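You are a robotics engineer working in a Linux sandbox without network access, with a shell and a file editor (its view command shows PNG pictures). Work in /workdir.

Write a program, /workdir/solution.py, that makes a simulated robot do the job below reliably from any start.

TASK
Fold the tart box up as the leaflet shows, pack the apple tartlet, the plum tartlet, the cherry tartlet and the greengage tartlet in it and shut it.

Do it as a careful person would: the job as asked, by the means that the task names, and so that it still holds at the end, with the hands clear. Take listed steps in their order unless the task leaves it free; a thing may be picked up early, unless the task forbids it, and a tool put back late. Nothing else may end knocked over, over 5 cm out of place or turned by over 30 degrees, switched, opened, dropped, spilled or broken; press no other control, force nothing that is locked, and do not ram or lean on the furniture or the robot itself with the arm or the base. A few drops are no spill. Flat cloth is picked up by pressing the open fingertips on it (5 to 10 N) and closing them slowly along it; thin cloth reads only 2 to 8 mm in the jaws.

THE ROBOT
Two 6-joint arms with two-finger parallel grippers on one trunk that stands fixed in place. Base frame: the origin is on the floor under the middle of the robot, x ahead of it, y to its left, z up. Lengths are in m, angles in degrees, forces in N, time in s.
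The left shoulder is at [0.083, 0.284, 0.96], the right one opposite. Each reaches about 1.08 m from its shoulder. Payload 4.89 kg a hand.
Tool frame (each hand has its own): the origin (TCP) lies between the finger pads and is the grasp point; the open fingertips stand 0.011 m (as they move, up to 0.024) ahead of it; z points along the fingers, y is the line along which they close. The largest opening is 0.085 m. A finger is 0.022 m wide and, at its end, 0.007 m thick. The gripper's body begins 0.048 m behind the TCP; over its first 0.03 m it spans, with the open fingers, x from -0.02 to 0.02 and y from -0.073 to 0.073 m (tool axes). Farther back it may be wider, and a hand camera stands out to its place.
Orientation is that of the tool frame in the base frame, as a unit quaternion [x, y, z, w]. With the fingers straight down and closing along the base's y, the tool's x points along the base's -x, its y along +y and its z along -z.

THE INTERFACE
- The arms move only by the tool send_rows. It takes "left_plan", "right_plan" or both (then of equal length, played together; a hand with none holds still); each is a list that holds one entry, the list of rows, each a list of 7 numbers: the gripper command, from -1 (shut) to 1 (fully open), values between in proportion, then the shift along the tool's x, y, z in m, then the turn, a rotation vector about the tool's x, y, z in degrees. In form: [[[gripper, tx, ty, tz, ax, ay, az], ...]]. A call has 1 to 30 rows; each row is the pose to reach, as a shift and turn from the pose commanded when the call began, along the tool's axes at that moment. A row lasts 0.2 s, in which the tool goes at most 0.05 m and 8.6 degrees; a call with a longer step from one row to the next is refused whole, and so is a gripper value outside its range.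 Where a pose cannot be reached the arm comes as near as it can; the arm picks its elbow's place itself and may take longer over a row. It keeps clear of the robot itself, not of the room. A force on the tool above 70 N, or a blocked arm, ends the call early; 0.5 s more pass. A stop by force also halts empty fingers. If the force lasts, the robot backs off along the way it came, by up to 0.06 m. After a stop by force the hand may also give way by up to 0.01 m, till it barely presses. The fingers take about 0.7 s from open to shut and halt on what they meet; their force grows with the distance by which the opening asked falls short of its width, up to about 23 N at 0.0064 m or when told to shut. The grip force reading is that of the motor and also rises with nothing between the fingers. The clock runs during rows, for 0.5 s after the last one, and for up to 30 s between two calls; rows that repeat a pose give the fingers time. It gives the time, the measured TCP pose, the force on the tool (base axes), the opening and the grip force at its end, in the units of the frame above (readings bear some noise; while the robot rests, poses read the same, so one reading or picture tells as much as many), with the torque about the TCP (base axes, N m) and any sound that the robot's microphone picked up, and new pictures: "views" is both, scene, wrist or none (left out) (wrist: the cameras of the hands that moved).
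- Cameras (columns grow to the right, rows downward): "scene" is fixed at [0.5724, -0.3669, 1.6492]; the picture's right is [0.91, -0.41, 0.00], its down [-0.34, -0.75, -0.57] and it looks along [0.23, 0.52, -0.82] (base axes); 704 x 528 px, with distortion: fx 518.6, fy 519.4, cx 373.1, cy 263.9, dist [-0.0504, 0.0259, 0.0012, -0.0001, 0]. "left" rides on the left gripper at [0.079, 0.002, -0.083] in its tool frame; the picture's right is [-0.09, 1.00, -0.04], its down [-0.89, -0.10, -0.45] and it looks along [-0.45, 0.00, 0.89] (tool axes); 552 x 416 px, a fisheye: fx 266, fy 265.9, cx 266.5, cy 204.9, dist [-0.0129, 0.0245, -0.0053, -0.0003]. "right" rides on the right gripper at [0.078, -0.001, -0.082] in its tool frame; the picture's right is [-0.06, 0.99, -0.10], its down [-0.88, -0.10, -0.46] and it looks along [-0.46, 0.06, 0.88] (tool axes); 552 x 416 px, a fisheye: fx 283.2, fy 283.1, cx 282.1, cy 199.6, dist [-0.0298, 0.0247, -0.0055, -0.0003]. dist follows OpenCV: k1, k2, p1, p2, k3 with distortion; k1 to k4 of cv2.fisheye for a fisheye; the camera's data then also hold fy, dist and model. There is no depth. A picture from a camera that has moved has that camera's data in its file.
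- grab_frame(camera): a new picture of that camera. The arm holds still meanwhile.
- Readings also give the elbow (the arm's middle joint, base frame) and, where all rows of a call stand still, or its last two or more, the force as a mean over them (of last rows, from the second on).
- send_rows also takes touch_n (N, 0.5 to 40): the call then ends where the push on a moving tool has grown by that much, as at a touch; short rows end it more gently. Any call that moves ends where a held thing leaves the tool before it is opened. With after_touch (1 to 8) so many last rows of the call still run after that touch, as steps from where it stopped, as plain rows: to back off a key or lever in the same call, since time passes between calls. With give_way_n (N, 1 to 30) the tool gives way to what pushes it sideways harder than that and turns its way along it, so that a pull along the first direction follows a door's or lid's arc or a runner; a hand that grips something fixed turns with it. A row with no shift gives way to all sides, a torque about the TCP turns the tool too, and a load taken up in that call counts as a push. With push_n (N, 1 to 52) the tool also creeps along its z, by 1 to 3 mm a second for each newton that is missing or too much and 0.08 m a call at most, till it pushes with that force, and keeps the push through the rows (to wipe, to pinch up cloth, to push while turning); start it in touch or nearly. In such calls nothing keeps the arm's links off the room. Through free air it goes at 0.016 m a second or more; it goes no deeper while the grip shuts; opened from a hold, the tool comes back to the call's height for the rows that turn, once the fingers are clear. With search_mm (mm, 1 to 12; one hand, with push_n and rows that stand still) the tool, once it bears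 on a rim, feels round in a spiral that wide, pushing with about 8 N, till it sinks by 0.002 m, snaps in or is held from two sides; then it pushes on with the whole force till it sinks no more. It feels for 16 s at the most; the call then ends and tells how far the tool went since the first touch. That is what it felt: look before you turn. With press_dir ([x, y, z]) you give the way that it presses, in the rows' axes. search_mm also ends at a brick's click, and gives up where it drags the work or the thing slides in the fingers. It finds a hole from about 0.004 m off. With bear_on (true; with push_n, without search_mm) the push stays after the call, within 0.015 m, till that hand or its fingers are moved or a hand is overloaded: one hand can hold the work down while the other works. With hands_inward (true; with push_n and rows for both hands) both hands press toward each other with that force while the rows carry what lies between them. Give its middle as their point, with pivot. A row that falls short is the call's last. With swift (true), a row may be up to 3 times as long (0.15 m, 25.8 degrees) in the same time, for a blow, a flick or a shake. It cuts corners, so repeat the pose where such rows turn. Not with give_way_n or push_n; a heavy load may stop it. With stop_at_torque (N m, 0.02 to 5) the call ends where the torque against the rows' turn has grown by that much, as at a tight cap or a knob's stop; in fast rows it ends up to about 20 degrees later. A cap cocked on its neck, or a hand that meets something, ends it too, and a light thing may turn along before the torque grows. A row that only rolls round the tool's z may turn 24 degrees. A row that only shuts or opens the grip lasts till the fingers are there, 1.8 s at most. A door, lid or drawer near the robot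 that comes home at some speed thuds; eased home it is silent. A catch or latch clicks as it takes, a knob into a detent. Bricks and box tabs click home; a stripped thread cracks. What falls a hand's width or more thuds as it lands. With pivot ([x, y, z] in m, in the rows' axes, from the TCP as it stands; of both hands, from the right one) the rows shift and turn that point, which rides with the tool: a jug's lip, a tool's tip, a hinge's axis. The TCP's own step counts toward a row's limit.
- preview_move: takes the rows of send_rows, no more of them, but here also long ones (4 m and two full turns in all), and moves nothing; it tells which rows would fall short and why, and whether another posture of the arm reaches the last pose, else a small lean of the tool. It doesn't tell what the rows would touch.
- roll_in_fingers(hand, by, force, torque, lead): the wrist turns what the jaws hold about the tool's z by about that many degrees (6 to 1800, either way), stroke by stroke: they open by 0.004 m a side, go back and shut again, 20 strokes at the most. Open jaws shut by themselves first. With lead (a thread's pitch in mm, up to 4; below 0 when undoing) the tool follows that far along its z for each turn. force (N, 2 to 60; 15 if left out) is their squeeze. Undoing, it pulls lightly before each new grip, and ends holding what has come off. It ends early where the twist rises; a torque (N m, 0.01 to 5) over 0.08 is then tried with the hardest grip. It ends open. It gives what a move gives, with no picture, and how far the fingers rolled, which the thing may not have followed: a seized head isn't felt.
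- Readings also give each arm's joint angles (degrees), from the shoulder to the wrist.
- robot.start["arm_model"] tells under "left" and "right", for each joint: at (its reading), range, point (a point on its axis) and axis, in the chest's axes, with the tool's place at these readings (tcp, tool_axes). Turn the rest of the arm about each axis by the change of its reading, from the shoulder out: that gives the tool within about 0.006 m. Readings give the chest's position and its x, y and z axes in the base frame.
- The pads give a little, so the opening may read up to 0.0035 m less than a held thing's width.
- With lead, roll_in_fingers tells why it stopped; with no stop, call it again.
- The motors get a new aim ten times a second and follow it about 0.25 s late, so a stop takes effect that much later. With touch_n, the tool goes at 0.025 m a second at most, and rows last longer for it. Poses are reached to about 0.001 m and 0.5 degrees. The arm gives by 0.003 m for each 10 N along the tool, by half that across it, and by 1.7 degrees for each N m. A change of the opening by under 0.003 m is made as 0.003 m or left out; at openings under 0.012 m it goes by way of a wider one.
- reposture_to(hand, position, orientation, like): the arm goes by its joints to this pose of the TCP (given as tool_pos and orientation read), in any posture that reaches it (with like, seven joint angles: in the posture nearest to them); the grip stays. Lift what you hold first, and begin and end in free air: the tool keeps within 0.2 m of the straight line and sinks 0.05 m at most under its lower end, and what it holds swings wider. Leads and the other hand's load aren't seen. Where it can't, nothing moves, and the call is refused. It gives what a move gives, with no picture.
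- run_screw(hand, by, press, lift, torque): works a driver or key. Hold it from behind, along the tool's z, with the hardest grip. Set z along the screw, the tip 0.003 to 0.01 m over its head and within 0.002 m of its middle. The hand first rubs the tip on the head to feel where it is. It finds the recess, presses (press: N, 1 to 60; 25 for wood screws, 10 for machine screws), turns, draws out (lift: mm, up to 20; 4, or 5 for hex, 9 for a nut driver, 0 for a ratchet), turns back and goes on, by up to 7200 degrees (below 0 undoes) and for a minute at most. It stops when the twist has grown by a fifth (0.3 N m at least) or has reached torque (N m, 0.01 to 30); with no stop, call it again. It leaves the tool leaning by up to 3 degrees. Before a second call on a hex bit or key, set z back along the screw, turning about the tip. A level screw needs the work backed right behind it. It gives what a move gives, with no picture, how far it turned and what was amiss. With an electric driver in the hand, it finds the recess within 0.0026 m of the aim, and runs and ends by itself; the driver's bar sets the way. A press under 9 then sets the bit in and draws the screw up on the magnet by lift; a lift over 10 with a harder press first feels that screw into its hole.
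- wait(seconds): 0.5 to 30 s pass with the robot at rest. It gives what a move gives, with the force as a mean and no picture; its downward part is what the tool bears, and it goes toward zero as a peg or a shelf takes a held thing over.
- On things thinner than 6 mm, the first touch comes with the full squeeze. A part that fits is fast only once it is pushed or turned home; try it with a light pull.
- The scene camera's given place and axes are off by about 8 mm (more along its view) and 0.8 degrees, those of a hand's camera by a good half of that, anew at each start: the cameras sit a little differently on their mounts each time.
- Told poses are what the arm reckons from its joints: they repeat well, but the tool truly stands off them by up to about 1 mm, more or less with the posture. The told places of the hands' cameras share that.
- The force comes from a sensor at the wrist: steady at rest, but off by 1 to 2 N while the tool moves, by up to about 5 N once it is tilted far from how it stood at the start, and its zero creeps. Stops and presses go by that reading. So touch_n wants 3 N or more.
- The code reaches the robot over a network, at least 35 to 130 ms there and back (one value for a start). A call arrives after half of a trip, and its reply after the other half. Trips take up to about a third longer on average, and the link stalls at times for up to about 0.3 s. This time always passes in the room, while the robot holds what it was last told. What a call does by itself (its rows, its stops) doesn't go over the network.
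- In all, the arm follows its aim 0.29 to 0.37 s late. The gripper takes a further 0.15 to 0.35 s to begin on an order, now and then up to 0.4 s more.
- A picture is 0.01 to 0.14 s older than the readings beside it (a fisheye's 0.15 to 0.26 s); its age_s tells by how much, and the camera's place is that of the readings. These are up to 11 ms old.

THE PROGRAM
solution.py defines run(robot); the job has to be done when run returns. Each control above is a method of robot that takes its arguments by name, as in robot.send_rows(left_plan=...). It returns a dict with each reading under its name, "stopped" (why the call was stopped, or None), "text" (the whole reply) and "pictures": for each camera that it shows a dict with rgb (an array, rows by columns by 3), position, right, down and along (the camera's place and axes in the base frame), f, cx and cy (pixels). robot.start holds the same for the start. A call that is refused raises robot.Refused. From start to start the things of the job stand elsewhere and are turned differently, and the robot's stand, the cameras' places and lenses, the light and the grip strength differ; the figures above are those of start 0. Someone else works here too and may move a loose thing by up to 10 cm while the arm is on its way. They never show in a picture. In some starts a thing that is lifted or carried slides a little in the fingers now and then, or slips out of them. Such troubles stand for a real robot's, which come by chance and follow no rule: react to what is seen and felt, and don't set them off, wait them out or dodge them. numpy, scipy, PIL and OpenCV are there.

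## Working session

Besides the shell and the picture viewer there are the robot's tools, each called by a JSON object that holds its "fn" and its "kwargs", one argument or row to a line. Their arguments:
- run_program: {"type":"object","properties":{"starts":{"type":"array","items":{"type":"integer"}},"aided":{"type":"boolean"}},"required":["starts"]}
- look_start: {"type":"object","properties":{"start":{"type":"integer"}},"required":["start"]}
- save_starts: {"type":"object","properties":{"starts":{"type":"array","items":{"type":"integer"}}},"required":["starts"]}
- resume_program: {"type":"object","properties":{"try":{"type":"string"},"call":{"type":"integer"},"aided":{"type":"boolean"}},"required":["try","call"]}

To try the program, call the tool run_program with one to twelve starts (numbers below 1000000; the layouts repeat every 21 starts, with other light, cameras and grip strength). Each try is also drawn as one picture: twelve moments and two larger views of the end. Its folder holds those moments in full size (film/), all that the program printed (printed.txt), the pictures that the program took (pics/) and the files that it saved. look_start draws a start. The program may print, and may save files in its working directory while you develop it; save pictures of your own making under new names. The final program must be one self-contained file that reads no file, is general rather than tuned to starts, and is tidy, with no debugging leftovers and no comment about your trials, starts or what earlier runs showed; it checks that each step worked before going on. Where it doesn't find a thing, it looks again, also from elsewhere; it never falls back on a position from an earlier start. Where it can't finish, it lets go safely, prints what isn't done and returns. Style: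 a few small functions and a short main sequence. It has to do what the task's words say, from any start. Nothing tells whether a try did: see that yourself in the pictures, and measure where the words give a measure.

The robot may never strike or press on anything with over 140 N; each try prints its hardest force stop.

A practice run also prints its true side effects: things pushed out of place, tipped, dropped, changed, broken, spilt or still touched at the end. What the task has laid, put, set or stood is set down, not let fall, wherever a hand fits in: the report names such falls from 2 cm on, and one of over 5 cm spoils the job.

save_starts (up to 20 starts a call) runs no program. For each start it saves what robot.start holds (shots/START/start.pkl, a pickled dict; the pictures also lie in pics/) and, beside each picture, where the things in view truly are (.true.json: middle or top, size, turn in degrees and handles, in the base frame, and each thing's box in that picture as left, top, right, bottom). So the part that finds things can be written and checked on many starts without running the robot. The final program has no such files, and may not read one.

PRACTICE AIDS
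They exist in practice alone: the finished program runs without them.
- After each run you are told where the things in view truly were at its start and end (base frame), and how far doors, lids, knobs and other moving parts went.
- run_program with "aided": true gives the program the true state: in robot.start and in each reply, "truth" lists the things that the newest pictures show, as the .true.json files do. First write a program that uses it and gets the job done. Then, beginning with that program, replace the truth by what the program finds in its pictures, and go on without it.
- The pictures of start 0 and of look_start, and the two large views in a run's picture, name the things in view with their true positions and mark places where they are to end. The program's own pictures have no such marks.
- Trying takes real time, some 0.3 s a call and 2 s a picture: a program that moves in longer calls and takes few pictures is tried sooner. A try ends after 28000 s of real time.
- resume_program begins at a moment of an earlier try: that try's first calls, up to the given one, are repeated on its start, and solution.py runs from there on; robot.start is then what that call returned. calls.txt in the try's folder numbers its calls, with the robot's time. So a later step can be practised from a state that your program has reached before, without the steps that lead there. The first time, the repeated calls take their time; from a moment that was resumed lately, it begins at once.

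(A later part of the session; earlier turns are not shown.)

```bash
cd /workdir && ls runs | tail -15 && cat src/a_head.py src/b_hand.py
```

```text
064_start3
065_start3
066_start3
067_start11
067_start14
067_start21
067_start23
067_start24
067_start26
067_start29
067_start34
067_start36
067_start37
067_start39
067_start7
"""Folds a tart box from its flat blank, packs four tartlets in it and shuts it.

Lengths are in mm, angles in degrees and forces in N. The box's frame has its origin on the table
under the middle of the base, with y toward the lid. A hand's pose is six numbers: the place of
the fingertips, the bearing of the hand's camera, and the lean of the wrist toward x and y.
"""
import cv2
import numpy as np
from scipy.ndimage import distance_transform_edt, gaussian_filter, gaussian_filter1d, map_coordinates
from scipy.optimize import least_squares
from scipy.spatial.transform import Rotation

UP = np.array([0.0, 0.0, 1.0])
CARD = 3.0
BOARD_TOP = 12.0


class Trouble(Exception):
    """A step could not be done."""


# ---------------------------------------------------------------- geometry

def sin(degrees):
    return np.sin(np.radians(degrees))


def cos(degrees):
    return np.cos(np.radians(degrees))


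def heading(degrees):
    return np.array([cos(degrees), sin(degrees)])


def turn(vector):
    return Rotation.from_rotvec(vector, degrees=True).as_matrix()


class Frame:
    """An upright frame on the table."""

    def __init__(self, x, y, z, yaw):
        self.origin = np.array([x, y, z], float)
        self.yaw = (yaw + 180) % 360 - 180
        self.axes = turn(UP * yaw)

    def world(self, points):
        return np.asarray(points) @ self.axes.T + self.origin

    def local(self, points):
        return (np.asarray(points) - self.origin) @ self.axes

    def at(self, x, y, yaw=0):
        return Frame(*self.world([x, y, 0]), self.yaw + yaw)

    def pose(self, x, y, z, camera, lean_x=0, lean_y=0):
        lean = self.axes[:2, :2] @ [lean_x, lean_y]
        return np.r_[self.world([x, y, z]), camera + self.yaw, lean]


def shifted(pose, shift):
    return pose + np.r_[shift, 0, 0, 0]


def raised(pose, height):
    return shifted(pose, UP * height)


def trace(corners, z, spacing=5):
    """Points along an anticlockwise outline, with their outward normals."""
    points, normals = [], []
    for a, b in zip(np.array(corners[:-1], float), np.array(corners[1:], float)):
        length = np.linalg.norm(b - a)
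        count = int(length / spacing)
        for share in np.arange(1, count) / max(count, 1):
            points.append([*(a + (b - a) * share), z])
            normals.append([(b - a)[1] / length, (a - b)[0] / length, 0])
    return np.array([points, normals])


def mirrored(half):
    return [(-x, y) for x, y in half[::-1]] + half


FRONT_EDGE = [(27, -190.5), (27, -193.5), (60, -193.5), (60, -190.5), (73.5, -190.5), (76.5, -142)]
SIDE_EDGE = [(81.5, -140), (118, -140), (128.5, -121), (128.5, -81), (130, -81), (130, 81), (128.5, 81),
             (128.5, 121), (118, 140), (81.5, 140)]
LID_EDGE = [(75, 141), (91, 148), (100, 158), (109, 172), (117.5, 189), (117.5, 271), (75, 286), (70, 293),
            (58.5, 337)]
HALF = FRONT_EDGE + SIDE_EDGE + LID_EDGE
BLANK = trace(HALF[-1:] + mirrored(HALF), CARD)
FRONT = trace(mirrored(FRONT_EDGE), CARD)
LID = trace(LID_EDGE + mirrored(LID_EDGE)[:len(LID_EDGE)], CARD)
TRAY = trace(mirrored([(81, -87), (81, 80)]), 53)
WALLS = trace([(77.5, 79.5)] + mirrored([(77.5, -75.5), (77.5, 79.5)]), 53)
BOARD = trace([(80, 102)] + mirrored([(80, -102), (80, 102)]), BOARD_TOP)

# ---------------------------------------------------------------- moving

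def finger_length(width):
    """How far the fingertips stand ahead of the TCP at this opening."""
    return 24 - 55 * (1 - np.sqrt(1 - ((width / 2 - 6) / 56) ** 2))


def tool_axes(pose):
    return turn([-pose[5], pose[4], 0]) @ turn(UP * pose[3]) @ np.diag([1, -1, -1])


class Link:
    """The robot, with its newest readings and a count of the clicks that it has heard."""

    def __init__(self, robot):
        self.robot, self.reply, self.clicks = robot, robot.start, 0

    def call(self, control, **arguments):
        self.reply = {**self.reply, **getattr(self.robot, control)(**arguments)}
        self.clicks += self.reply["text"].count("click")
        return self.reply


class Hand:
    """One arm. It keeps track of the commanded pose, since rows count from there."""

    def __init__(self, link, side):
        self.link, self.side = link, side
        self.sign = 1 if side == "left" else -1
        self.shoulder = np.add(link.reply["arm_model"][side]["point"][0], link.reply["chest position"]) * 1000
        self.aside = np.array([480, 560 * self.sign, 1080, 180, 0, 0.0])
        self.width = min(self.read("opening") * 1000, 85)
        self.mount, self.tare = np.zeros(6), np.zeros(3)
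        self.tcp, self.axes = self.measured()

    def read(self, name):
        return np.array(self.link.reply[f"{self.side}_{name}"])

    def measured(self):
        return self.read("tool_pos") * 1000, Rotation.from_quat(self.read("orientation")).as_matrix()

    @property
    def tip(self):
        """Where the fingertips are measured to be."""
        tcp, axes = self.measured()
        return tcp + axes[:, 2] * finger_length(self.width)

    @property
    def force(self):
        return self.read("wrist_force") - self.tare

    @property
    def pose(self):
        """The commanded pose."""
        wrist = -self.axes[:, 2]
        lean = np.degrees(wrist[:2] / np.sinc(np.arccos(min(wrist[2], 1)) / np.pi))
        x, y, _ = turn([lean[1], -lean[0], 0]) @ self.axes[:, 0]
        return np.r_[self.tcp - wrist * finger_length(self.width), np.degrees(np.arctan2(y, x)), lean]

    def posture(self, poses):
        """The bearing of the arm at these poses, and how much farther it could stretch."""
        lean = np.linalg.norm(poses[..., 4:], axis=-1, keepdims=True) + 1e-9
        wrist = np.concatenate([poses[..., 4:] / lean * sin(lean), cos(lean)], -1)
        x, y, z = np.moveaxis(poses[..., :3] + 266 * wrist - self.shoulder, -1, 0)
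        radius = np.sqrt(np.maximum(x ** 2 + y ** 2 - 134 ** 2, 1))
        bearing = np.degrees(np.arctan2(y, x) + self.sign * np.arctan2(134, radius))
        pitch = np.arctan2(wrist[..., 0] * cos(bearing) + wrist[..., 1] * sin(bearing), wrist[..., 2])
        return bearing, 808 - np.hypot(radius - 100 * np.cos(pitch), z + 100 * np.sin(pitch))

    def feasible(self, pose):
        """The pose within the wrist's range of turn, leaning toward the shoulder if it is too far off."""
        pose = pose.copy()
        for _ in range(90):
            bearing, slack = self.posture(pose)
            if slack > 0:
                break
            pose[4:] -= heading(bearing) / 2
        pose[3] = (pose[3] - bearing) % 360 + bearing
        return pose

    def play(self, track, options):
        """Sends one call's rows; returns why it stopped, if it did."""
        rows = []
        for pose in track:
            axes = tool_axes(pose)
            tcp = pose[:3] - axes[:, 2] * finger_length(self.width)
            spin = Rotation.from_matrix(self.axes.T @ axes).as_rotvec(degrees=True)
            rows.append([float(v) for v in (self.width / 42.5 - 1, *((tcp - self.tcp) @ self.axes / 1000), *spin)])
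        reply = self.link.call("send_rows", **{f"{self.side}_plan": [rows]}, **options)
        fell_short = reply["stopped"] or "short by" in reply["text"]
        self.tcp, self.axes = self.measured() if fell_short else (tcp, axes)
        return reply["stopped"] or ""

    def move(self, *poses, width=None, step=45, dwell=0, **options):
        """Goes through the poses in straight lines; returns False if a touch ended that early."""
        poses = poses or [self.pose]
        self.width = self.width if width is None else width
        track = [self.feasible(self.pose)]
        for pose in map(self.feasible, poses):
            change = pose - track[-1]
            rows = max(np.linalg.norm(change[:3]) / step, np.linalg.norm(change[3:]) / 7, 1)
            track += list(np.linspace(track[-1], pose, int(np.ceil(rows - 1e-6)) + 1)[1:])
        track = track[1:] + track[-1:] * dwell
        while track:
            done, stopped = 30, self.play(track[:30], options)
            if "as much as was asked" in stopped:
                return False
            if "left the tool" in stopped:
                done = np.argmin([np.linalg.norm(pose[:3] - self.tip) for pose in track[:30]]) + 1
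            elif stopped:
                raise Trouble(f"the {self.side} hand was {stopped}")
            track = track[done:]
        return True

    def hover(self, *poses, **options):
        """Moves to a place in free air, settles and zeroes its reckoning of pose and force there."""
        self.move(*poses, dwell=3, **options)
        self.tcp, self.axes = self.measured()
        self.tare = self.read("wrist_force")

    def look(self, *poses, width=0):
        self.hover(*poses, width=width, views="wrist")
        return View(self)

    def viewpoint(self, target, distance):
        """The pose, turned as the target pose is, from which the camera sees that at this distance."""
        pose = target.copy()
        for _ in range(45):
            pose[:3] = target[:3] - tool_axes(pose) @ [79 - 0.17 * distance, 0, distance - 107]
            bearing, slack = self.posture(pose)
            if slack > 5:
                break
            pose[4:] -= heading(bearing)
        return pose

    def wait(self, seconds):
        self.link.call("wait", seconds=seconds)

    def press(self, direction, force):
        """Feeds along the direction until it pushes with this force; returns whether it does."""
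        for _ in range(7):
            lacking = force + self.force @ direction
            if abs(lacking) < 2:
                return True
            self.move(shifted(self.pose, direction * np.clip(lacking / 2.5, -5, 5)), dwell=2)
        return False

    def pin(self, spot):
        """Holds the card down at this spot with shut fingers."""
        spot = raised(spot, np.abs(tool_axes(spot)[2, :2]) @ [11, 7])
        self.move(raised(spot, 8), width=0, step=20)
        self.move(raised(spot, -2), step=5)
        inward = np.r_[-0.2 * heading(self.posture(spot)[0]), -0.98]  # the arm gives outward under load
        self.move(dwell=8, push_n=44, bear_on=True, press_dir=[float(v) for v in inward @ self.axes])
        self.tcp, self.axes = self.measured()
```

```bash
cd /workdir && cat src/f_tray.py src/g_lid.py
```

```text
# ---------------------------------------------------------------- folding the tray
# A hinge is a frame on a crease, with x pointing along the flat panel.

GIVE = 3  # of pad and card together, pressed edge-on


def pry_up(hand, hinge, length, camera, angle, bite):
    """Raises a flat panel by its edge, with the back of the shut fingers; returns the hinge as felt.

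    Friction does the lifting, so the fingers feed in by the bite as the crease begins to resist."""
    outward, start = hinge.axes[:, 0], hinge.pose(length + 14, 0, 0, camera)
    for attempt in range(5):
        hand.hover(raised(start, 70), raised(start, 5), width=0)
        hand.move(raised(start, -2.5), dwell=2)
        NOTE("down", hand, hinge)
        if hand.force[2] < 1.5:  # the fingers are beyond the table's edge
            hand.move(raised(start, -0.5))
        hand.move(shifted(hand.pose, -11 * outward), step=4, dwell=2)
        pressed = hand.press(-outward, 12)
        NOTE("edge", hand, hinge)
        crease = hinge.local(hand.tip)[0] - 7 - length
        radius = hinge.local(hand.pose[:3])[0] - 7 - crease
        arc = []
        for a in range(0, angle + 1, 5):
            lean, feed = min(12, a / 2), np.interp(a, [-5, 10], [0, bite + 1.5 * attempt])
            x, z = (radius - feed) * heading(a) + 7 * heading(-lean)
            arc.append(hinge.pose(crease + x, 0, z, camera, lean))
        hand.move(*arc, dwell=3)
        NOTE("lifted", hand, hinge)
        lifted = pressed and np.linalg.norm(hand.force) > 3
        hand.move(shifted(hand.pose, 30 * outward + 10 * UP))
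        if lifted:
            return hinge.at(crease + GIVE, 0)
    raise Trouble("a panel slips off the fingers")


def fold_over(hand, hinge, length, camera, angle):
    """Folds a raised panel well past the upright and holds it there, since it springs back."""
    def behind(a):
        if a <= 90:
            x = length * cos(a) + 1.5 * sin(a) - np.interp(a, [40, 70], [4, 0])
            z = max(length * sin(a) - np.interp(a, [60, 90], [14, 8]), 2)
        else:
            x, z = (length - 8) * heading(a) + 1.5 * heading(a - 90)
        return hinge.pose(x + 7, 0, z + CARD / 2, camera, 10)

    start = shifted(behind(15), 12 * hinge.axes[:, 0])
    hand.hover(raised(start, 40), start)
    hand.move(*map(behind, np.linspace(15, angle, angle // 8)), step=8, dwell=2)
    hand.wait(5)
    NOTE("over", hand, hinge, hand.side)
    folded = np.linalg.norm(hand.force) > 1
    hand.move(*map(behind, np.linspace(angle, angle * 0.55, 5)), raised(behind(angle * 0.55), 50))
    if not folded:
        raise Trouble("a panel was not folded over")


def fold_panel(hand, hinge, length, camera, angle, aside=0):
    """Pries a panel up in line with the hand that holds the card, and folds it over clear of that hand."""
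    hinge = pry_up(hand, hinge, length, camera, 55, 4.5)
    fold_over(hand, hinge.at(0, aside), length, camera, angle)


def fold_sides(bench):
    for side in (1, -1):
        fold_panel(bench.left, bench.box.at(side * 79, -10, 90 - side * 90), 51, side * 90, 159, side * 45)


def fold_ear(hand, box, side, end, lean):
    """Folds an ear in, and then nudges its side upright again."""
    def behind(a):
        gap = 11 * abs(sin(a)) + 9 * abs(cos(a)) + CARD / 2
        return box.pose(side * (81 - 42 * sin(a) + gap * cos(a)), end * (80.7 + 42 * cos(a) + gap * sin(a)), 14,
                        end * 90, 0, end * lean)

    hand.hover(raised(behind(-45), 70), behind(-45), width=0)
    hand.move(*map(behind, np.linspace(-30, 148, 16)), dwell=2)
    hand.wait(5)
    hand.move(*map(behind, np.linspace(148, 65, 5)))
    hand.move(*(box.pose(side * x, end * y, z, end * 90, 0, end * lean)
                for x, y, z in ((104, 105, 30), (104, 70, 30), (87, 70, 30), (87, 70, 30), (96, 70, 30), (96, 70, 84))),
              step=12)


def ear_is_folded(view, box, side, end):
    """Whether the ear's cut edge shows as a dark line across the light card."""
    light = brightness(view.colours(box.world(grid((52, 76), (66, 98), 47, 0.5) * [side, end, 1])))
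    dips = np.nan_to_num(gaussian_filter1d(light, 6, axis=1) - gaussian_filter1d(light, 1, axis=1)).max(1)
    NOTE("ear dip", side, dips.mean())
    return dips.mean() > 0.06


def fold_ear_pair(hand, box, end, lean):
    sides = (1, -1)
    for _ in range(3):
        for side in sides:
            fold_ear(hand, box, side, end, lean)
        view = hand.look(hand.viewpoint(box.pose(0, end * 84, 47, end * 90, 0, end * lean), 170))
        sides = [side for side in sides if not ear_is_folded(view, box, side, end)]
        if not sides:
            return
    raise Trouble("an ear does not stay folded")


def fold_ears(bench):
    """Folds the back ears with the left hand, changes the hold, and folds the front ears with the right."""
    left, right = bench.left, bench.right
    bench.locate(left, LID, bench.box.pose(0, 230, 0, 90), 240)
    fold_ear_pair(left, bench.box, 1, 5)
    left.move(bench.box.pose(0, 150, 130, 90, 0, 22))
    right.hover(raised(right.pose, 100), bench.box.pose(0, -150, 110, 180, 0, -20))
    bench.locate(left, LID, bench.box.pose(0, 230, 0, 90), 260)
    left.hover(bench.box.pose(0, 42, 90, 90, 0, 22))
    left.pin(bench.box.pose(0, 42, CARD, 90, 0, 22))
    fold_ear_pair(right, bench.box, -1, 12)


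def raise_front(bench):
    """Pries up the inner wall as a handle, and draws the front wall upright by it."""
    hand = bench.right
    bench.locate(hand, FRONT, bench.box.pose(0, -165, 0, 180, 0, -10), 200)
    box = bench.box
    for _ in range(3):
        pry_up(hand, box.at(0, -142, -90), 48.5, 270, 70, 0)
        hand.hover(box.pose(0, -162, 70, 180), width=70)
        hand.move(box.pose(0, -162, 6, 180))
        hand.move(*(box.pose(0, y, z, 180) for y, z in ((-150, 6), (-135, 16), (-122, 22))), step=4)
        hand.move(box.pose(0, -142, 22, 180), width=0, step=4, dwell=3)
        NOTE("gripped", hand, box)
        if hand.read("opening") > 0.001:
            break
        hand.move(raised(hand.pose, 60))
    else:
        raise Trouble("the inner wall could not be gripped")
    hand.move(*(box.pose(0, -84 - 51 * cos(a) - 7 * cos(45 + a / 2), 16 + 51 * sin(a) + 7 * sin(45 + a / 2), 180)
                for a in range(5, 96, 5)), dwell=10)
    NOTE("drawn", hand, box)
    hand.press(-UP, 5)  # sets the base down, if the wall has lifted it
    NOTE("drawn", hand, box)
    NOTE("pin", bench.left, box, True)
    hand.move(width=60, dwell=2)
    hand.move(box.pose(0, -110, 125, 180))


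def edge_at(box, y, z, lean, x=0):
    """The pose that puts the leading edge of the shut fingertips, leaning along y, at this place."""
    return box.pose(x, y + np.sign(lean) * 7 * cos(lean), z - 7 * abs(sin(lean)), 180, 0, lean)


def tip_inner_wall(bench):
    """The right hand tips the inner wall in over the ears, and the left takes it over."""
    left, right, box = bench.left, bench.right, bench.box
    right.hover(edge_at(box, -150, 120, -15, 45), edge_at(box, -140, 72, -15, 45), width=0)
    right.move(*(edge_at(box, y, z, -15, 45) for y, z in ((-134, 72), (-100, 83), (-63, 75), (-56, 67), (-55, 62))),
               step=10, dwell=2)
    NOTE("tipped", right, box, "right")
    left.hover(raised(left.pose, 80), edge_at(box, -20, 90, 42))
    left.move(edge_at(box, -48, 82, 42))
    left.move(edge_at(box, -48, 62, 42), step=6)
    NOTE("taken", left, box)
    right.move(shifted(right.pose, box.axes @ [0, -20, 30]))


def seat_inner_wall(bench, path):
    """The right hand backs the front wall; the left rolls the inner wall down and holds its tabs over the slots."""
    left, right, box = bench.left, bench.right, bench.box
    right.hover(edge_at(box, -125, 75, -42), edge_at(box, -115, 42, -42))
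    right.move(edge_at(box, -85.5, 42, -42), step=8)
    for y, z in path:
        if not left.move(edge_at(box, y, z, 42), step=4, dwell=1, touch_n=40):
            raise Trouble("the inner wall is caught on an ear")
        NOTE("roll", left, box)
    left.press(box.axes @ [0, -0.3, -0.95], 35)
    NOTE("seated", left, box, "left")
    right.move(edge_at(box, -105, 45, -42), step=5)
    right.hover(edge_at(box, -105, 80, -30, -48), box.pose(-48, -84, 80, 180, 0, -4))
    bench.box = box.at(0, box.local(left.tip)[1] + 70)


def press_tabs_home(hand, box):
    hand.move(box.pose(-48, -79, 58, 180, 0, -4), dwell=2)
    for force in (20, 40, 56):
        hand.press(-UP, force)
        NOTE("latch", hand, box)
    hand.wait(3)
    hand.move(box.pose(-48, -81, 80, 180, 0, -4), step=12)


def roll_inner_wall(bench):
    left, path = bench.left, [(-53, 40), (-59, 28), (-68, 19), (-76, 14), (-84, 10)]
    tip_inner_wall(bench)
    for part in (path, path[-2:], path[-2:]):
        seat_inner_wall(bench, part)
        NOTE("pinned", left, bench.box, "left")
        press_tabs_home(bench.right, bench.box)
        if bench.link.clicks >= 2:
            left.move(edge_at(bench.box, -72, 15, 42), step=8)
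            left.hover(edge_at(bench.box, -30, 30, 42), edge_at(bench.box, -20, 110, 42))
            return
    raise Trouble("the tabs do not click home")
# ---------------------------------------------------------------- the back wall and the lid

BACK_CREASE = np.array([84, CARD / 2])


def rocked(y, z, angle):
    """Where a point of the tray gets to when the tray rocks up on its back crease."""
    return BACK_CREASE + turn(-UP * angle)[:2, :2] @ ([y, z] - BACK_CREASE)


def against(box, point, facing, lean):
    """The pose in which the shut fingers touch, at this y and z, a face that is turned this way."""
    return box.pose(0, *(point + 7 * abs(cos(facing + lean)) * heading(facing)), 180, 0, lean)


def find_tray(bench):
    return bench.locate(bench.right, TRAY, bench.box.pose(0, -10, 50, 270, 0, -10), 210)


def shift_tray(bench, choose_place):
    """Carries the tray by its near side wall to the chosen place."""
    hand = bench.right

    def grip(box, height):
        return box.pose(-79, 12, 32 + height, 270, 0, -25)

    for _ in range(4):
        find_tray(bench)
        box, goal = bench.box, choose_place(bench)
        if np.linalg.norm(goal.origin - box.origin) < 6 and abs(goal.yaw - box.yaw) < 1.5:
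            return
        hand.hover(grip(box, 60), grip(box, 32), width=30)
        if hand.move(grip(box, 0), touch_n=6):
            hand.move(width=0, dwell=4)
            NOTE("pinch", hand, box)
            if hand.read("opening") > 0.001:
                hand.move(grip(box, 6), grip(goal, 6), grip(goal, 0), step=12, dwell=2)
                bench.box = goal
        hand.move(width=30, dwell=3)
        hand.move(raised(hand.pose, 60))
    raise Trouble("the tray could not be moved")


def raise_back(bench):
    """The left hand holds the back wall flat while the right rolls the tray up square to it."""
    left, right = bench.left, bench.right
    left.move(bench.box.pose(0, 260, 120, 180, 0, 45), width=0)
    shift_tray(bench, packing_place)
    box = bench.box
    right.hover(edge_at(box, -100, 90, -42), edge_at(box, -97, 38, -42))
    left.hover(box.pose(0, 160, 70, 180, 0, 45), box.pose(0, 126, 25, 180, 0, 45))
    left.pin(box.pose(0, 120, CARD, 180, 0, 45))
    right.move(edge_at(box, -85, 38, -42), step=4, dwell=2)
    right.press(box.axes[:, 1], 5)
    NOTE("front", right, box)
    y = box.local(right.pose[:3])[1] + 7 * cos(42)
    arc = [against(box, rocked(y, 38, a), 180 - a, -42 + a / 4) for a in range(0, 91, 3)]
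    right.move(*arc, dwell=2)
    NOTE("back up", right, box, True)
    folded = right.press(-UP, 5)
    right.move(*arc[:12:-1], edge_at(box, *rocked(y - 12, 38, 30), -35), edge_at(box, *rocked(y - 50, 38, 30), -35))
    NOTE("released", left, box, True)
    left.move(raised(left.pose, 16), step=4)
    left.hover(box.pose(0, 120, 50, 180, 0, 15), box.pose(0, 120, 200, 180, 0, 15), step=12)
    if not folded:
        raise Trouble("the back wall was not folded")


def fold_lid_panels(bench):
    """The right hand rocks the lid down onto the table and holds it; the left folds its wings and flap."""
    left, right, box = bench.left, bench.right, bench.box
    arc = [box.pose(0, *(BACK_CREASE + 94 * heading(a) + [0, 5]), 180, 0, -25) for a in range(55, 4, -5)]
    left.move(box.pose(-50, 360, 240, 90))
    right.hover(box.pose(0, -90, 190, 180, 0, -25), box.pose(0, 90, 190, 180, 0, -25), arc[0], width=0)
    right.move(*arc)
    right.pin(box.pose(0, 178, CARD, 180, 0, -25))
    NOTE("lid down", right, box, True)
    bench.locate(left, LID, box.pose(0, 280, 0, 90), 260)
    for side in (1, -1):
        fold_panel(left, bench.box.at(side * 74.6, 210, 90 - side * 90), 43, side * 90, 158, side * 45)
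    left.move(bench.box.pose(0, 350, 90, 90))
    fold_panel(left, bench.box.at(0, 293, 90), 44, 90, 122)
    NOTE("flap", left, box, True)
    left.move(bench.box.pose(0, 420, 140, 180, 0, 30))
    right.move(raised(right.pose, 16), step=4)
    right.hover(*(raised(pose, 10) for pose in arc[::-1]))
    right.move(*(box.pose(0, *rocked(-80, 58, a), 180, 0, -4) for a in range(54, -1, -6)))
    right.press(-UP, 45)
    NOTE("repressed", right, box, True)
    right.move(raised(right.pose, 50))


def on_lid(box, back, lid):
    """The pose that touches the outside of the lid, at these angles of the back wall and of the lid."""
    angle = back + lid
    point = BACK_CREASE + 51 * heading(back) + (130 - lid / 2) * heading(angle) + CARD / 2 * heading(angle - 90)
    return against(box, point, angle - 90, np.interp(angle, [70, 147], [60, 30]))


def spanning(box, slope):
    """The pose in which one open finger backs the back wall and the other holds the lid at this slope."""
    return box.pose(0, *([86, 38] + 40 * heading(170 - slope)), 180, 0, slope + 10)


def lower_lid(bench):
    """The right hand backs the front wall while the left swings the lid over till its wings are in."""
    left, right, box = bench.left, bench.right, bench.box
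    swing = [on_lid(box, back, 0) for back in range(25, 89, 8)] + [on_lid(box, 89, lid) for lid in range(2, 59, 8)]
    start = shifted(swing[0], box.axes @ [0, 50, -5])
    left.hover(raised(start, 130), start, width=0)
    right.hover(edge_at(box, -130, 150, -42), edge_at(box, -105, 40, -42), width=0)
    right.move(edge_at(box, -87, 40, -42), step=8)
    if not left.move(*swing, touch_n=15):
        raise Trouble("the lid's wings do not go in")
    NOTE("swung", left, box, True)
    left.move(width=80, dwell=4)
    left.move(box.pose(0, 62, 73, 180, 0, 30), spanning(box, 30), spanning(box, 23), step=8)
    NOTE("spanned", left, box, True)


def tuck_flap(bench):
    """The right hand bends the flap in over the front wall, and the left presses the lid home."""
    left, right, box = bench.left, bench.right, bench.box
    right.move(edge_at(box, -115, 45, -42), edge_at(box, -115, 92, -42))
    right.move(*(edge_at(box, y, z, -42) for y, z in ((-84, 92), (-75, 86), (-66, 84), (-68, 68))), step=6)
    NOTE("bent", right, box, True)
    left.move(spanning(box, 12), touch_n=20)
    NOTE("entered", left, box, True)
    right.move(edge_at(box, -105, 70, -42), edge_at(box, -105, 40, -42), edge_at(box, -87, 40, -42), step=10)
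    left.move(spanning(box, 5), spanning(box, -4), touch_n=15)
    NOTE("closed", left, box, True)
    left.wait(20)
    left.move(shifted(left.pose, box.axes @ [0, 10, 40]), step=8)
    left.move(box.pose(0, 100, 220, 180, 0, 20), box.pose(0, 300, 220, 180, 0, 45))
    right.move(edge_at(box, -130, 50, -42), edge_at(box, -140, 150, -42))


def lid_is_shut(bench):
    """Whether the lid's far and back edges, seen aslant, lie level with the rim."""
    hand, box = bench.right, bench.box
    view = hand.look(hand.viewpoint(box.pose(30, 0, 53, 180, -20, -10), 230))
    shares = [edges(view, box, trace(line, 53), 7)[1].mean() for line in ([(76, -70), (76, -10)], [(30, 84), (-30, 84)])]
    NOTE("shut share", *shares)
    return min(shares) > 0.5


def shut_lid(bench):
    shift_tray(bench, resting_place)
    for _ in range(3):
        lower_lid(bench)
        tuck_flap(bench)
        if lid_is_shut(bench):
            return
    raise Trouble("the lid springs open again")
```

```bash
cd /workdir && cat src/h_pack.py src/i_main.py dev/debug.py dev/build.py dev/sum.sh dev/out.sh dev/last.py
```

```text
# ---------------------------------------------------------------- the tartlets

RADIUS, HEIGHT = 29, 20
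JAWS_OPEN, JAWS_LOOSE = 70, 62
SLOTS = np.array([(x, y, CARD + HEIGHT) for x in (-31, 31) for y in (34, -28)])


def around(centre, span):
    return grid((-span, span), (-span, span), 0, 1) + centre


def off_box(box, points):
    return (np.abs(box.local(points)[..., :2] - [0, 100]) > [98, 200]).any(-1)


def standing(board, view, top):
    """Moves a top along the line of sight, to the height that goes with what the tartlet stands on."""
    on_board = (np.abs(board.local(top)[:2]) < BOARD[0, :, :2].max(0) + 12).all()
    sight = top - view.camera()[0]
    return top + sight * (board.origin[2] + on_board * BOARD_TOP + HEIGHT - top[2]) / sight[2]


def loose_tartlets(bench, count):
    """Looks for the tartlets outside the tray: over the board, and then round about."""
    hand, box, tops = bench.right, bench.box, []
    for spot in (bench.board.origin, (bench.board.origin + box.origin) / 2, box.world([120, -60, 0])):
        view = hand.look(hand.viewpoint(np.r_[spot, 180, 0, 0], 320))
        if spot is bench.board.origin:
            bench.board = find_board([view], box.origin[2], spot, lambda cells: off_box(box, cells))
        for top in find_tartlets(view, around(spot + 30 * UP, 210)):
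            top = standing(bench.board, view, top)
            if off_box(box, top) and all(np.linalg.norm(top - other) > 40 for other in tops):
                tops.append(top)
        if len(tops) >= count:
            break
    return tops[:count]


def choose_grip(bench, top, others, leans, width):
    """The grip on a tartlet's rim that is in reach and keeps clear of the others and of the tray's walls.

    The hand leans only about the line on which the jaws close, away from its camera."""
    camera, lean = (values.ravel() for values in np.meshgrid(np.arange(0, 360, 3), leans))
    away = -heading(camera).T
    poses = np.c_[top[:2] - 7 * sin(lean)[:, None] * away, top[2] - 6 - 7 * cos(lean), camera, lean[:, None] * away]
    bearing, spare_reach = bench.right.posture(poses)

    def clearance(spots, height, half_breadth, half_span):
        spots = (spots[:, None] - poses[:, :2] @ [1, 1j]) / (away @ [1, 1j]) - height * sin(lean) / cos(lean)
        return np.maximum(np.abs(spots.real) - half_breadth, np.abs(spots.imag) - half_span).min(0, initial=99)

    rims = np.add.outer(np.reshape(others, (-1, 3)) @ [1, 1j, 0], RADIUS * 1j ** np.arange(0, 4, 0.1)).ravel()
    margins = np.array([2 * clearance(rims, 6, (11 + 6 * sin(lean)) / cos(lean), width / 2 + 7),
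                        2 * clearance(bench.box.world(WALLS[0]) @ [1, 1j, 0], 43, 14, width / 2 + 24),
                        4 * spare_reach, 2 * (178 - np.abs((camera - bearing) % 360 - 180))])
    best = (shortfall(margins) + lean + np.abs(camera - 180) / 200).argmin()
    NOTE("grip", poses[best], margins[:, best])
    return poses[best]


def squeeze(hand):
    """Closes the jaws bit by bit till they hold lightly; returns whether they found anything."""
    for width in range(min(hand.width - 3, 61), 39, -3):
        hand.move(width=width, dwell=4)
        NOTE("squeeze", width, hand.read("gripper_force"))
        if hand.read("gripper_force") > 1.15:
            return True
    return False


def holds(hand):
    """Whether the tartlet is still in the jaws; a grip that has slackened is made good."""
    return hand.read("gripper_force") > 0.6 or squeeze(hand)


def release(hand, width):
    hand.move(width=width, dwell=3)
    hand.move(shifted(hand.pose, -25 * hand.axes[:, 2]), step=8)
    hand.move(raised(hand.pose, 70))


def take(bench, top, others):
    """Grips a tartlet after a last look at it; returns the hand's lean, or None if it holds nothing."""
    hand = bench.right
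    grip = choose_grip(bench, top, others, range(12, 47, 2) if off_box(bench.box, top) else [12], JAWS_OPEN)
    seen = find_tartlets(hand.look(raised(grip, 80), raised(grip, 36), width=JAWS_OPEN), around(top, 50))
    if seen and np.linalg.norm(seen[0] - top) < 10:
        grip = shifted(grip, seen[0] - top)
        hand.move(raised(grip, 20), step=10)
        if hand.move(grip, step=2.5, touch_n=4) and squeeze(hand):
            return np.linalg.norm(grip[4:])
    release(hand, JAWS_OPEN)
    return None


def carry(bench, grip, others):
    """Carries the tartlet to above this grip, no higher than the walls and tartlets on the way require."""
    hand = bench.right
    track = np.linspace(hand.feasible(hand.pose), hand.feasible(grip), 25)
    things = np.vstack([bench.box.world(WALLS[0]), *others])
    near = np.linalg.norm(track[:, None, :2] - things[:, :2], axis=-1) < 68
    track[:, 2] = (near * things[:, 2]).max(1, initial=bench.box.origin[2] + BOARD_TOP) + 20
    track[:, 4:] = -np.linalg.norm(grip[4:]) * heading(track[:, 3]).T
    hand.move(*track, step=20)


def put(bench, lean, top, others):
    """Sets the tartlet down with its top here, unless it slips out on the way."""
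    hand = bench.right
    grip = choose_grip(bench, top, others, [lean], JAWS_LOOSE)
    hand.move(raised(hand.pose, 8), step=4, dwell=2)
    if holds(hand):
        carry(bench, grip, others)
    NOTE("carried", hand, bench.box, "right")
    if holds(hand):
        hand.move(raised(grip, min(26, hand.pose[2] - grip[2])), step=12)
        hand.move(raised(grip, -0.5), step=2.5, touch_n=4)
        NOTE("set", hand, bench.box)
    release(hand, JAWS_LOOSE)


def nearer_spot(bench, others):
    """The free spot on the board that is nearest to the right arm."""
    spots = bench.board.world(grid((-50, 51), (-70, 71), BOARD_TOP + HEIGHT, 5)).reshape(-1, 3)
    crowding = sum(np.maximum(80 - np.linalg.norm(spots - other, axis=1), 0) for other in others)
    return spots[(np.linalg.norm(spots - bench.right.shoulder, axis=1) + 5 * crowding).argmin()]


def pack(bench):
    """Sets the tartlets in the tray's corners; one that is too far off is first brought nearer."""
    for _ in range(16):
        view = find_tray(bench)
        slots = bench.box.world(SLOTS)
        inside = find_tartlets(view, bench.box.world(grid((-74, 75), (-70, 76), CARD + HEIGHT, 1)), least=2.2)
        astray = [top for top in inside if np.linalg.norm(slots - top, axis=1).min() > 7]
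        if len(inside) == len(slots) and not astray:
            return
        loose = [] if astray else loose_tartlets(bench, len(slots) - len(inside))
        if not astray + loose:
            raise Trouble("a tartlet is not to be seen")
        top = min(astray + loose, key=lambda top: np.linalg.norm(top - bench.right.shoulder))
        others = [other for other in inside + loose if other is not top]
        lean = take(bench, top, others)
        if lean:
            slot = max(slots, key=lambda slot: min([50] + [np.linalg.norm(slot - other) for other in others]))
            put(bench, lean, slot if lean < 19 else nearer_spot(bench, others), others)
    raise Trouble("the tartlets could not all be set in the box")


# ---------------------------------------------------------------- the job

def let_go(hand):
    """Sets down a tartlet if the hand holds one, opens the jaws and draws back."""
    try:
        hand.tcp, hand.axes = hand.measured()
        if hand.width > 39 and hand.read("gripper_force") > 0.5:
            hand.move(raised(hand.pose, -70), step=2.5, touch_n=3)
        release(hand, min(hand.width + 20, 85))
    except (Trouble, hand.link.robot.Refused) as trouble:
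        print(f"The {hand.side} hand could not draw back: {trouble}")


STEPS = [(survey, "find the blank"),
         (lay_out, "lay it within reach"),
         (fold_sides, "fold up the sides"),
         (fold_ears, "fold in the ears"),
         (raise_front, "raise the front wall"),
         (roll_inner_wall, "roll in the inner wall"),
         (raise_back, "raise the back wall"),
         (fold_lid_panels, "fold the lid's wings and flap"),
         (pack, "pack the tartlets"),
         (shut_lid, "shut the lid")]


def run(robot):
    bench = Bench(robot)
    for index, (step, _) in enumerate(STEPS):
        try:
            step(bench)
        except (Trouble, robot.Refused) as trouble:
            let_go(bench.right)
            let_go(bench.left)
            print(f"Stopped: {trouble}. Not done: {', '.join(name for _, name in STEPS[index:])}.")
            return
    print("The box is folded, packed and shut.")

# ======== development harness
import pickle,sys,traceback,time
np.set_printoptions(precision=1,suppress=True,linewidth=200)
_LOG=open('log.txt','w'); _S={'n':N0,'views':[],'T':{}}
def LOG(*a): print(f"#{_S['n']} {_S['link'].reply['t']:.0f}s",*a,file=_LOG,flush=True)
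def _truth(reply):
    t=reply.get('truth',[]); t=t['things'] if isinstance(t,dict) else t
    return {x['name'].replace('tart box ',''):x for x in t}
def _angles(N): return ' '.join(''.join(w[0] for w in k.split()).upper()+'='+str(round(v['now'])) for k,v in sorted(N.items()) if 'now' in v and abs(v['now'])>1.5)
def _truebox(N):
    b=N.get('tart box')
    if not b: return
    P=[];Q=[]
    for n,q in {'right side':(79,0),'left side':(-79,0),'back wall':(0,84),'front wall':(0,-84),'lid':(0,135),'lid flap':(0,293),'inner wall':(0,-142),'wall top':(0,-135),'left lid wing':(-74.6,214.4),'right lid wing':(74.6,214.4)}.items():
        if n in N and abs(N[n]['pivot'][2]-b['centre'][2])<.0015: P.append(N[n]['pivot'][:2]);Q.append(q)
    if len(P)<2: return Frame(*np.array(b['centre'])*1000-[0,0,1.5],b['yaw'])
    P=np.array(P+[b['centre'][:2]])@[1000,1000j];Q=np.array(Q+[(0,0)])@[1,1j]
    r=np.sum((P-P.mean())*np.conj(Q-Q.mean())); r/=abs(r); o=P.mean()-r*Q.mean()
    return Frame(o.real,o.imag,b['centre'][2]*1000-1.5,np.angle(r,deg=True))
def _state(N,box):
    t=_truebox(N)
    return (f"true {box.local(t.origin)} {(t.yaw-box.yaw+180)%360-180:.1f} tilt {N['tart box']['tilt']} " if t and box else '')+_angles(N)
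_call=Link.call
def call(s,control,**a):
    r=_call(s,control,**a); _S['n']+=1
    x=[l[:150] for l in r['text'].split('\n') if not l.startswith(('t:','left_','right_','chest','left joints','right joints','taken')) and 'as was asked' not in l]
    if r.get('stopped') and 'as was asked' in r['stopped']: x.append('touch')
    if x: LOG('   >',x)
    return r
Link.call=call
def NOTE(tag,h,box,see=False):
    x=''
    if tag=='round':
        C=[(np.array(t['centre'])*1000+[0,0,t['size'][2]*500]-box,n[:2],t.get('tilt')) for n,t in _truth(_S['link'].reply).items() if 'tartlet' in n]
        return LOG(' round',round(float(h),1),_S['bench'].box.local(box) if _S['bench'].box else box,*(min(C,key=lambda c:np.linalg.norm(c[0])) if C else ''))
    if not isinstance(h,Hand): return LOG(tag,h,box)
    if tag=='carried':
        x=f"grip {h.read('gripper_force')} "
        if AIDED: x+=str(min([(np.array(t['centre'])*1000-h.tip,n[:2],t.get('tilt')) for n,t in _truth(h.link.call('grab_frame',camera=see)).items() if 'tartlet' in n]+[(np.full(3,999),)],key=lambda c:np.linalg.norm(c[0])))
    elif see and AIDED: x=_state(_truth(h.link.call('grab_frame',camera='scene' if see is True else see)),_S['bench'].box)
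    LOG(tag,h.side[0],'cmd',box.local(h.pose[:3]),'meas',box.local(h.tip),'F',h.force@box.axes,'w',h.read('opening')*1000,x)
_view=View.__init__
def view(s,h):
    _view(s,h); b=_S['bench'].box; r=dict(h.link.reply); r['pictures']={h.side:s.picture}
    _S['views'].append((h.side,r,h.mount.copy(),b and (*b.origin,b.yaw),_S.get('step')))
View.__init__=view
_fit=fit
def fit(*a,**k):
    r=_fit(*a,**k); _S['share']=r[1]
    if k.get('calibrate'): LOG('calib',round(r[1],2),_S['bench'].left.mount,_S['bench'].right.mount)
    return r
_locate=Bench.locate
def locate(s,*a,**k):
    old=s.box; v=_locate(s,*a,**k)
    LOG('locate',s.box.origin,round(s.box.yaw,1),'moved',old.local(s.box.origin)[:2],round((s.box.yaw-old.yaw+180)%360-180,1),'share',round(_S['share'],2),_state(_truth(s.link.reply),s.box)); return v
Bench.locate=locate
_push=push
def push(b,h,m,i,w,O,T):
    b=_S['bench']; LOG('push',h.side,m,np.round(O[-1]),round(np.angle(T[-1],deg=True)),'risk',push_risks(b,np.array([m]),np.array([i]),O[None],T[None])[0],'margins now',folding_margins(b,place_of(b.box))[:,0]); _push(b,h,m,i,w,O,T)
def run(robot):
    global AIDED
    AIDED='truth' in robot.start
    b=Bench(robot); _S.update(link=b.link,bench=b)
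    if STATE:
        import base64,zlib
        d=pickle.loads(zlib.decompress(base64.b64decode(STATE)))
        b.box,b.board=Frame(*d['box']),Frame(*d['board']); b.room=Room.__new__(Room); b.room.edge=Frame(*d['edge'])
        b.room.cells=grid((200,1300),(-600,800),b.box.origin[2],5); b.room.clearances=d['clear'].astype(float)*3
        for h in(b.left,b.right): h.mount,h.tare,h.tcp,h.axes,h.width=d[h.side]
    try:
        for name in RUN:
            _S['step']=name
            if b.room:
                f=lambda q:(*q.origin,q.yaw)
                d=dict(n=_S['n'],box=f(b.box),board=f(b.board),edge=f(b.room.edge),clear=np.clip(b.room.clearances/3,-100,100).round().astype(np.int8))
                for h in(b.left,b.right): d[h.side]=(h.mount,h.tare,h.tcp,h.axes,h.width)
                pickle.dump(d,open(f'state_{name}.pkl','wb'))
            globals()[name](b)
            if name=='survey': LOG('edge',b.room.edge.origin,b.room.edge.yaw,'board',b.board.origin,round(b.board.yaw))
            LOG('== done',name,_state(_truth(b.link.call('grab_frame',camera='scene')),b.box) if AIDED else '')
    except Exception as e:
        LOG('FAILED',name,repr(e),'' if isinstance(e,Trouble) else traceback.format_exc())
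        for c in('scene','left','right'): LOG(_state(_truth(b.link.call('grab_frame',camera=c)),b.box))
    pickle.dump(_S['views'],open('views.pkl','wb'))

def peek(b):
    h=b.right; x,y,z=b.board.origin
    b.left.move(raised(b.left.pose,150))
    h.look(h.viewpoint(np.array([x,y,z+20,180,0,0.]),290))
    for n,t in _truth(b.link.reply).items():
        if 'tartlet' in n: h.look(h.viewpoint(np.r_[np.array(t['centre'])*1000,180,0,0.],180),width=75)
    h.move(ASIDE,width=0)
"""build.py first last [run]  -> development solution.py"""
import sys,glob,pickle,zlib,base64
ALL='survey lay_out fold_sides fold_ears raise_front roll_inner_wall raise_back fold_lid_panels pack shut_lid'.split()
run=ALL[ALL.index(sys.argv[1]):ALL.index(sys.argv[2])+1]; state='';n=0
if len(sys.argv)>3:
    d=glob.glob(f'/workdir/runs/{sys.argv[3]}')[0]; raw=open(f'{d}/state_{run[0]}.pkl','rb').read(); n=pickle.loads(raw)['n']
    state=base64.b64encode(zlib.compress(raw)).decode(); print('resume',d.split('/')[-1],n)
s=''.join(open(f).read() for f in sorted(glob.glob('/workdir/src/*.py')))
open('/workdir/solution.py','w').write(s+f'RUN={run}\nSTATE="{state}"\nN0={n}\n'+open('/workdir/dev/debug.py').read())
compile(open('/workdir/solution.py').read(),'s','exec')
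#!/bin/bash
cd /workdir; for d in runs/$1*; do echo "$d pushes $(grep -c ' push ' $d/log.txt) pries $(grep -c ' edge [lr] ' $d/log.txt) grips $(grep -c ' carried ' $d/log.txt) dips $(grep 'ear dip' $d/log.txt | awk '{printf "%.2f ",$6}') shut $(grep 'shut share' $d/log.txt | awk '{printf "%.2f ",$5}')"; grep -E "FAILED|done shut| > " $d/log.txt | grep -v -E "'touch'|click, click'\]|left the tool" | cut -c1-${2:-170} | head -5; done; date
#!/bin/bash
cd /workdir; for d in $(ls -d runs/* | tail -${1:-1}); do echo $d; cat $(find $d -name log.txt) | cut -c1-400; done; date
import sys,glob,cv2,numpy as np
d=sorted(glob.glob('/workdir/runs/*'))[-1] if len(sys.argv)<3 or sys.argv[2]=='-' else glob.glob('/workdir/runs/'+sys.argv[2]+'*')[0]
f=sorted(glob.glob(d+'/pics/*.png')); f=eval('f['+sys.argv[1]+']') if ':' in sys.argv[1] else [f[int(i)] for i in sys.argv[1].split(',')]
o=[]
for p in f:
    im=cv2.resize(cv2.imread(p),(600,450)); cv2.putText(im,p.split('/')[-1][:-4],(5,20),0,.7,(0,255,255),2); o.append(im)
n=min(3,len(o))
while len(o)%n:o.append(o[0]*0)
cv2.imwrite('/workdir/pics/a.png',np.vstack([np.hstack(o[i:i+n]) for i in range(0,len(o),n)]))
```

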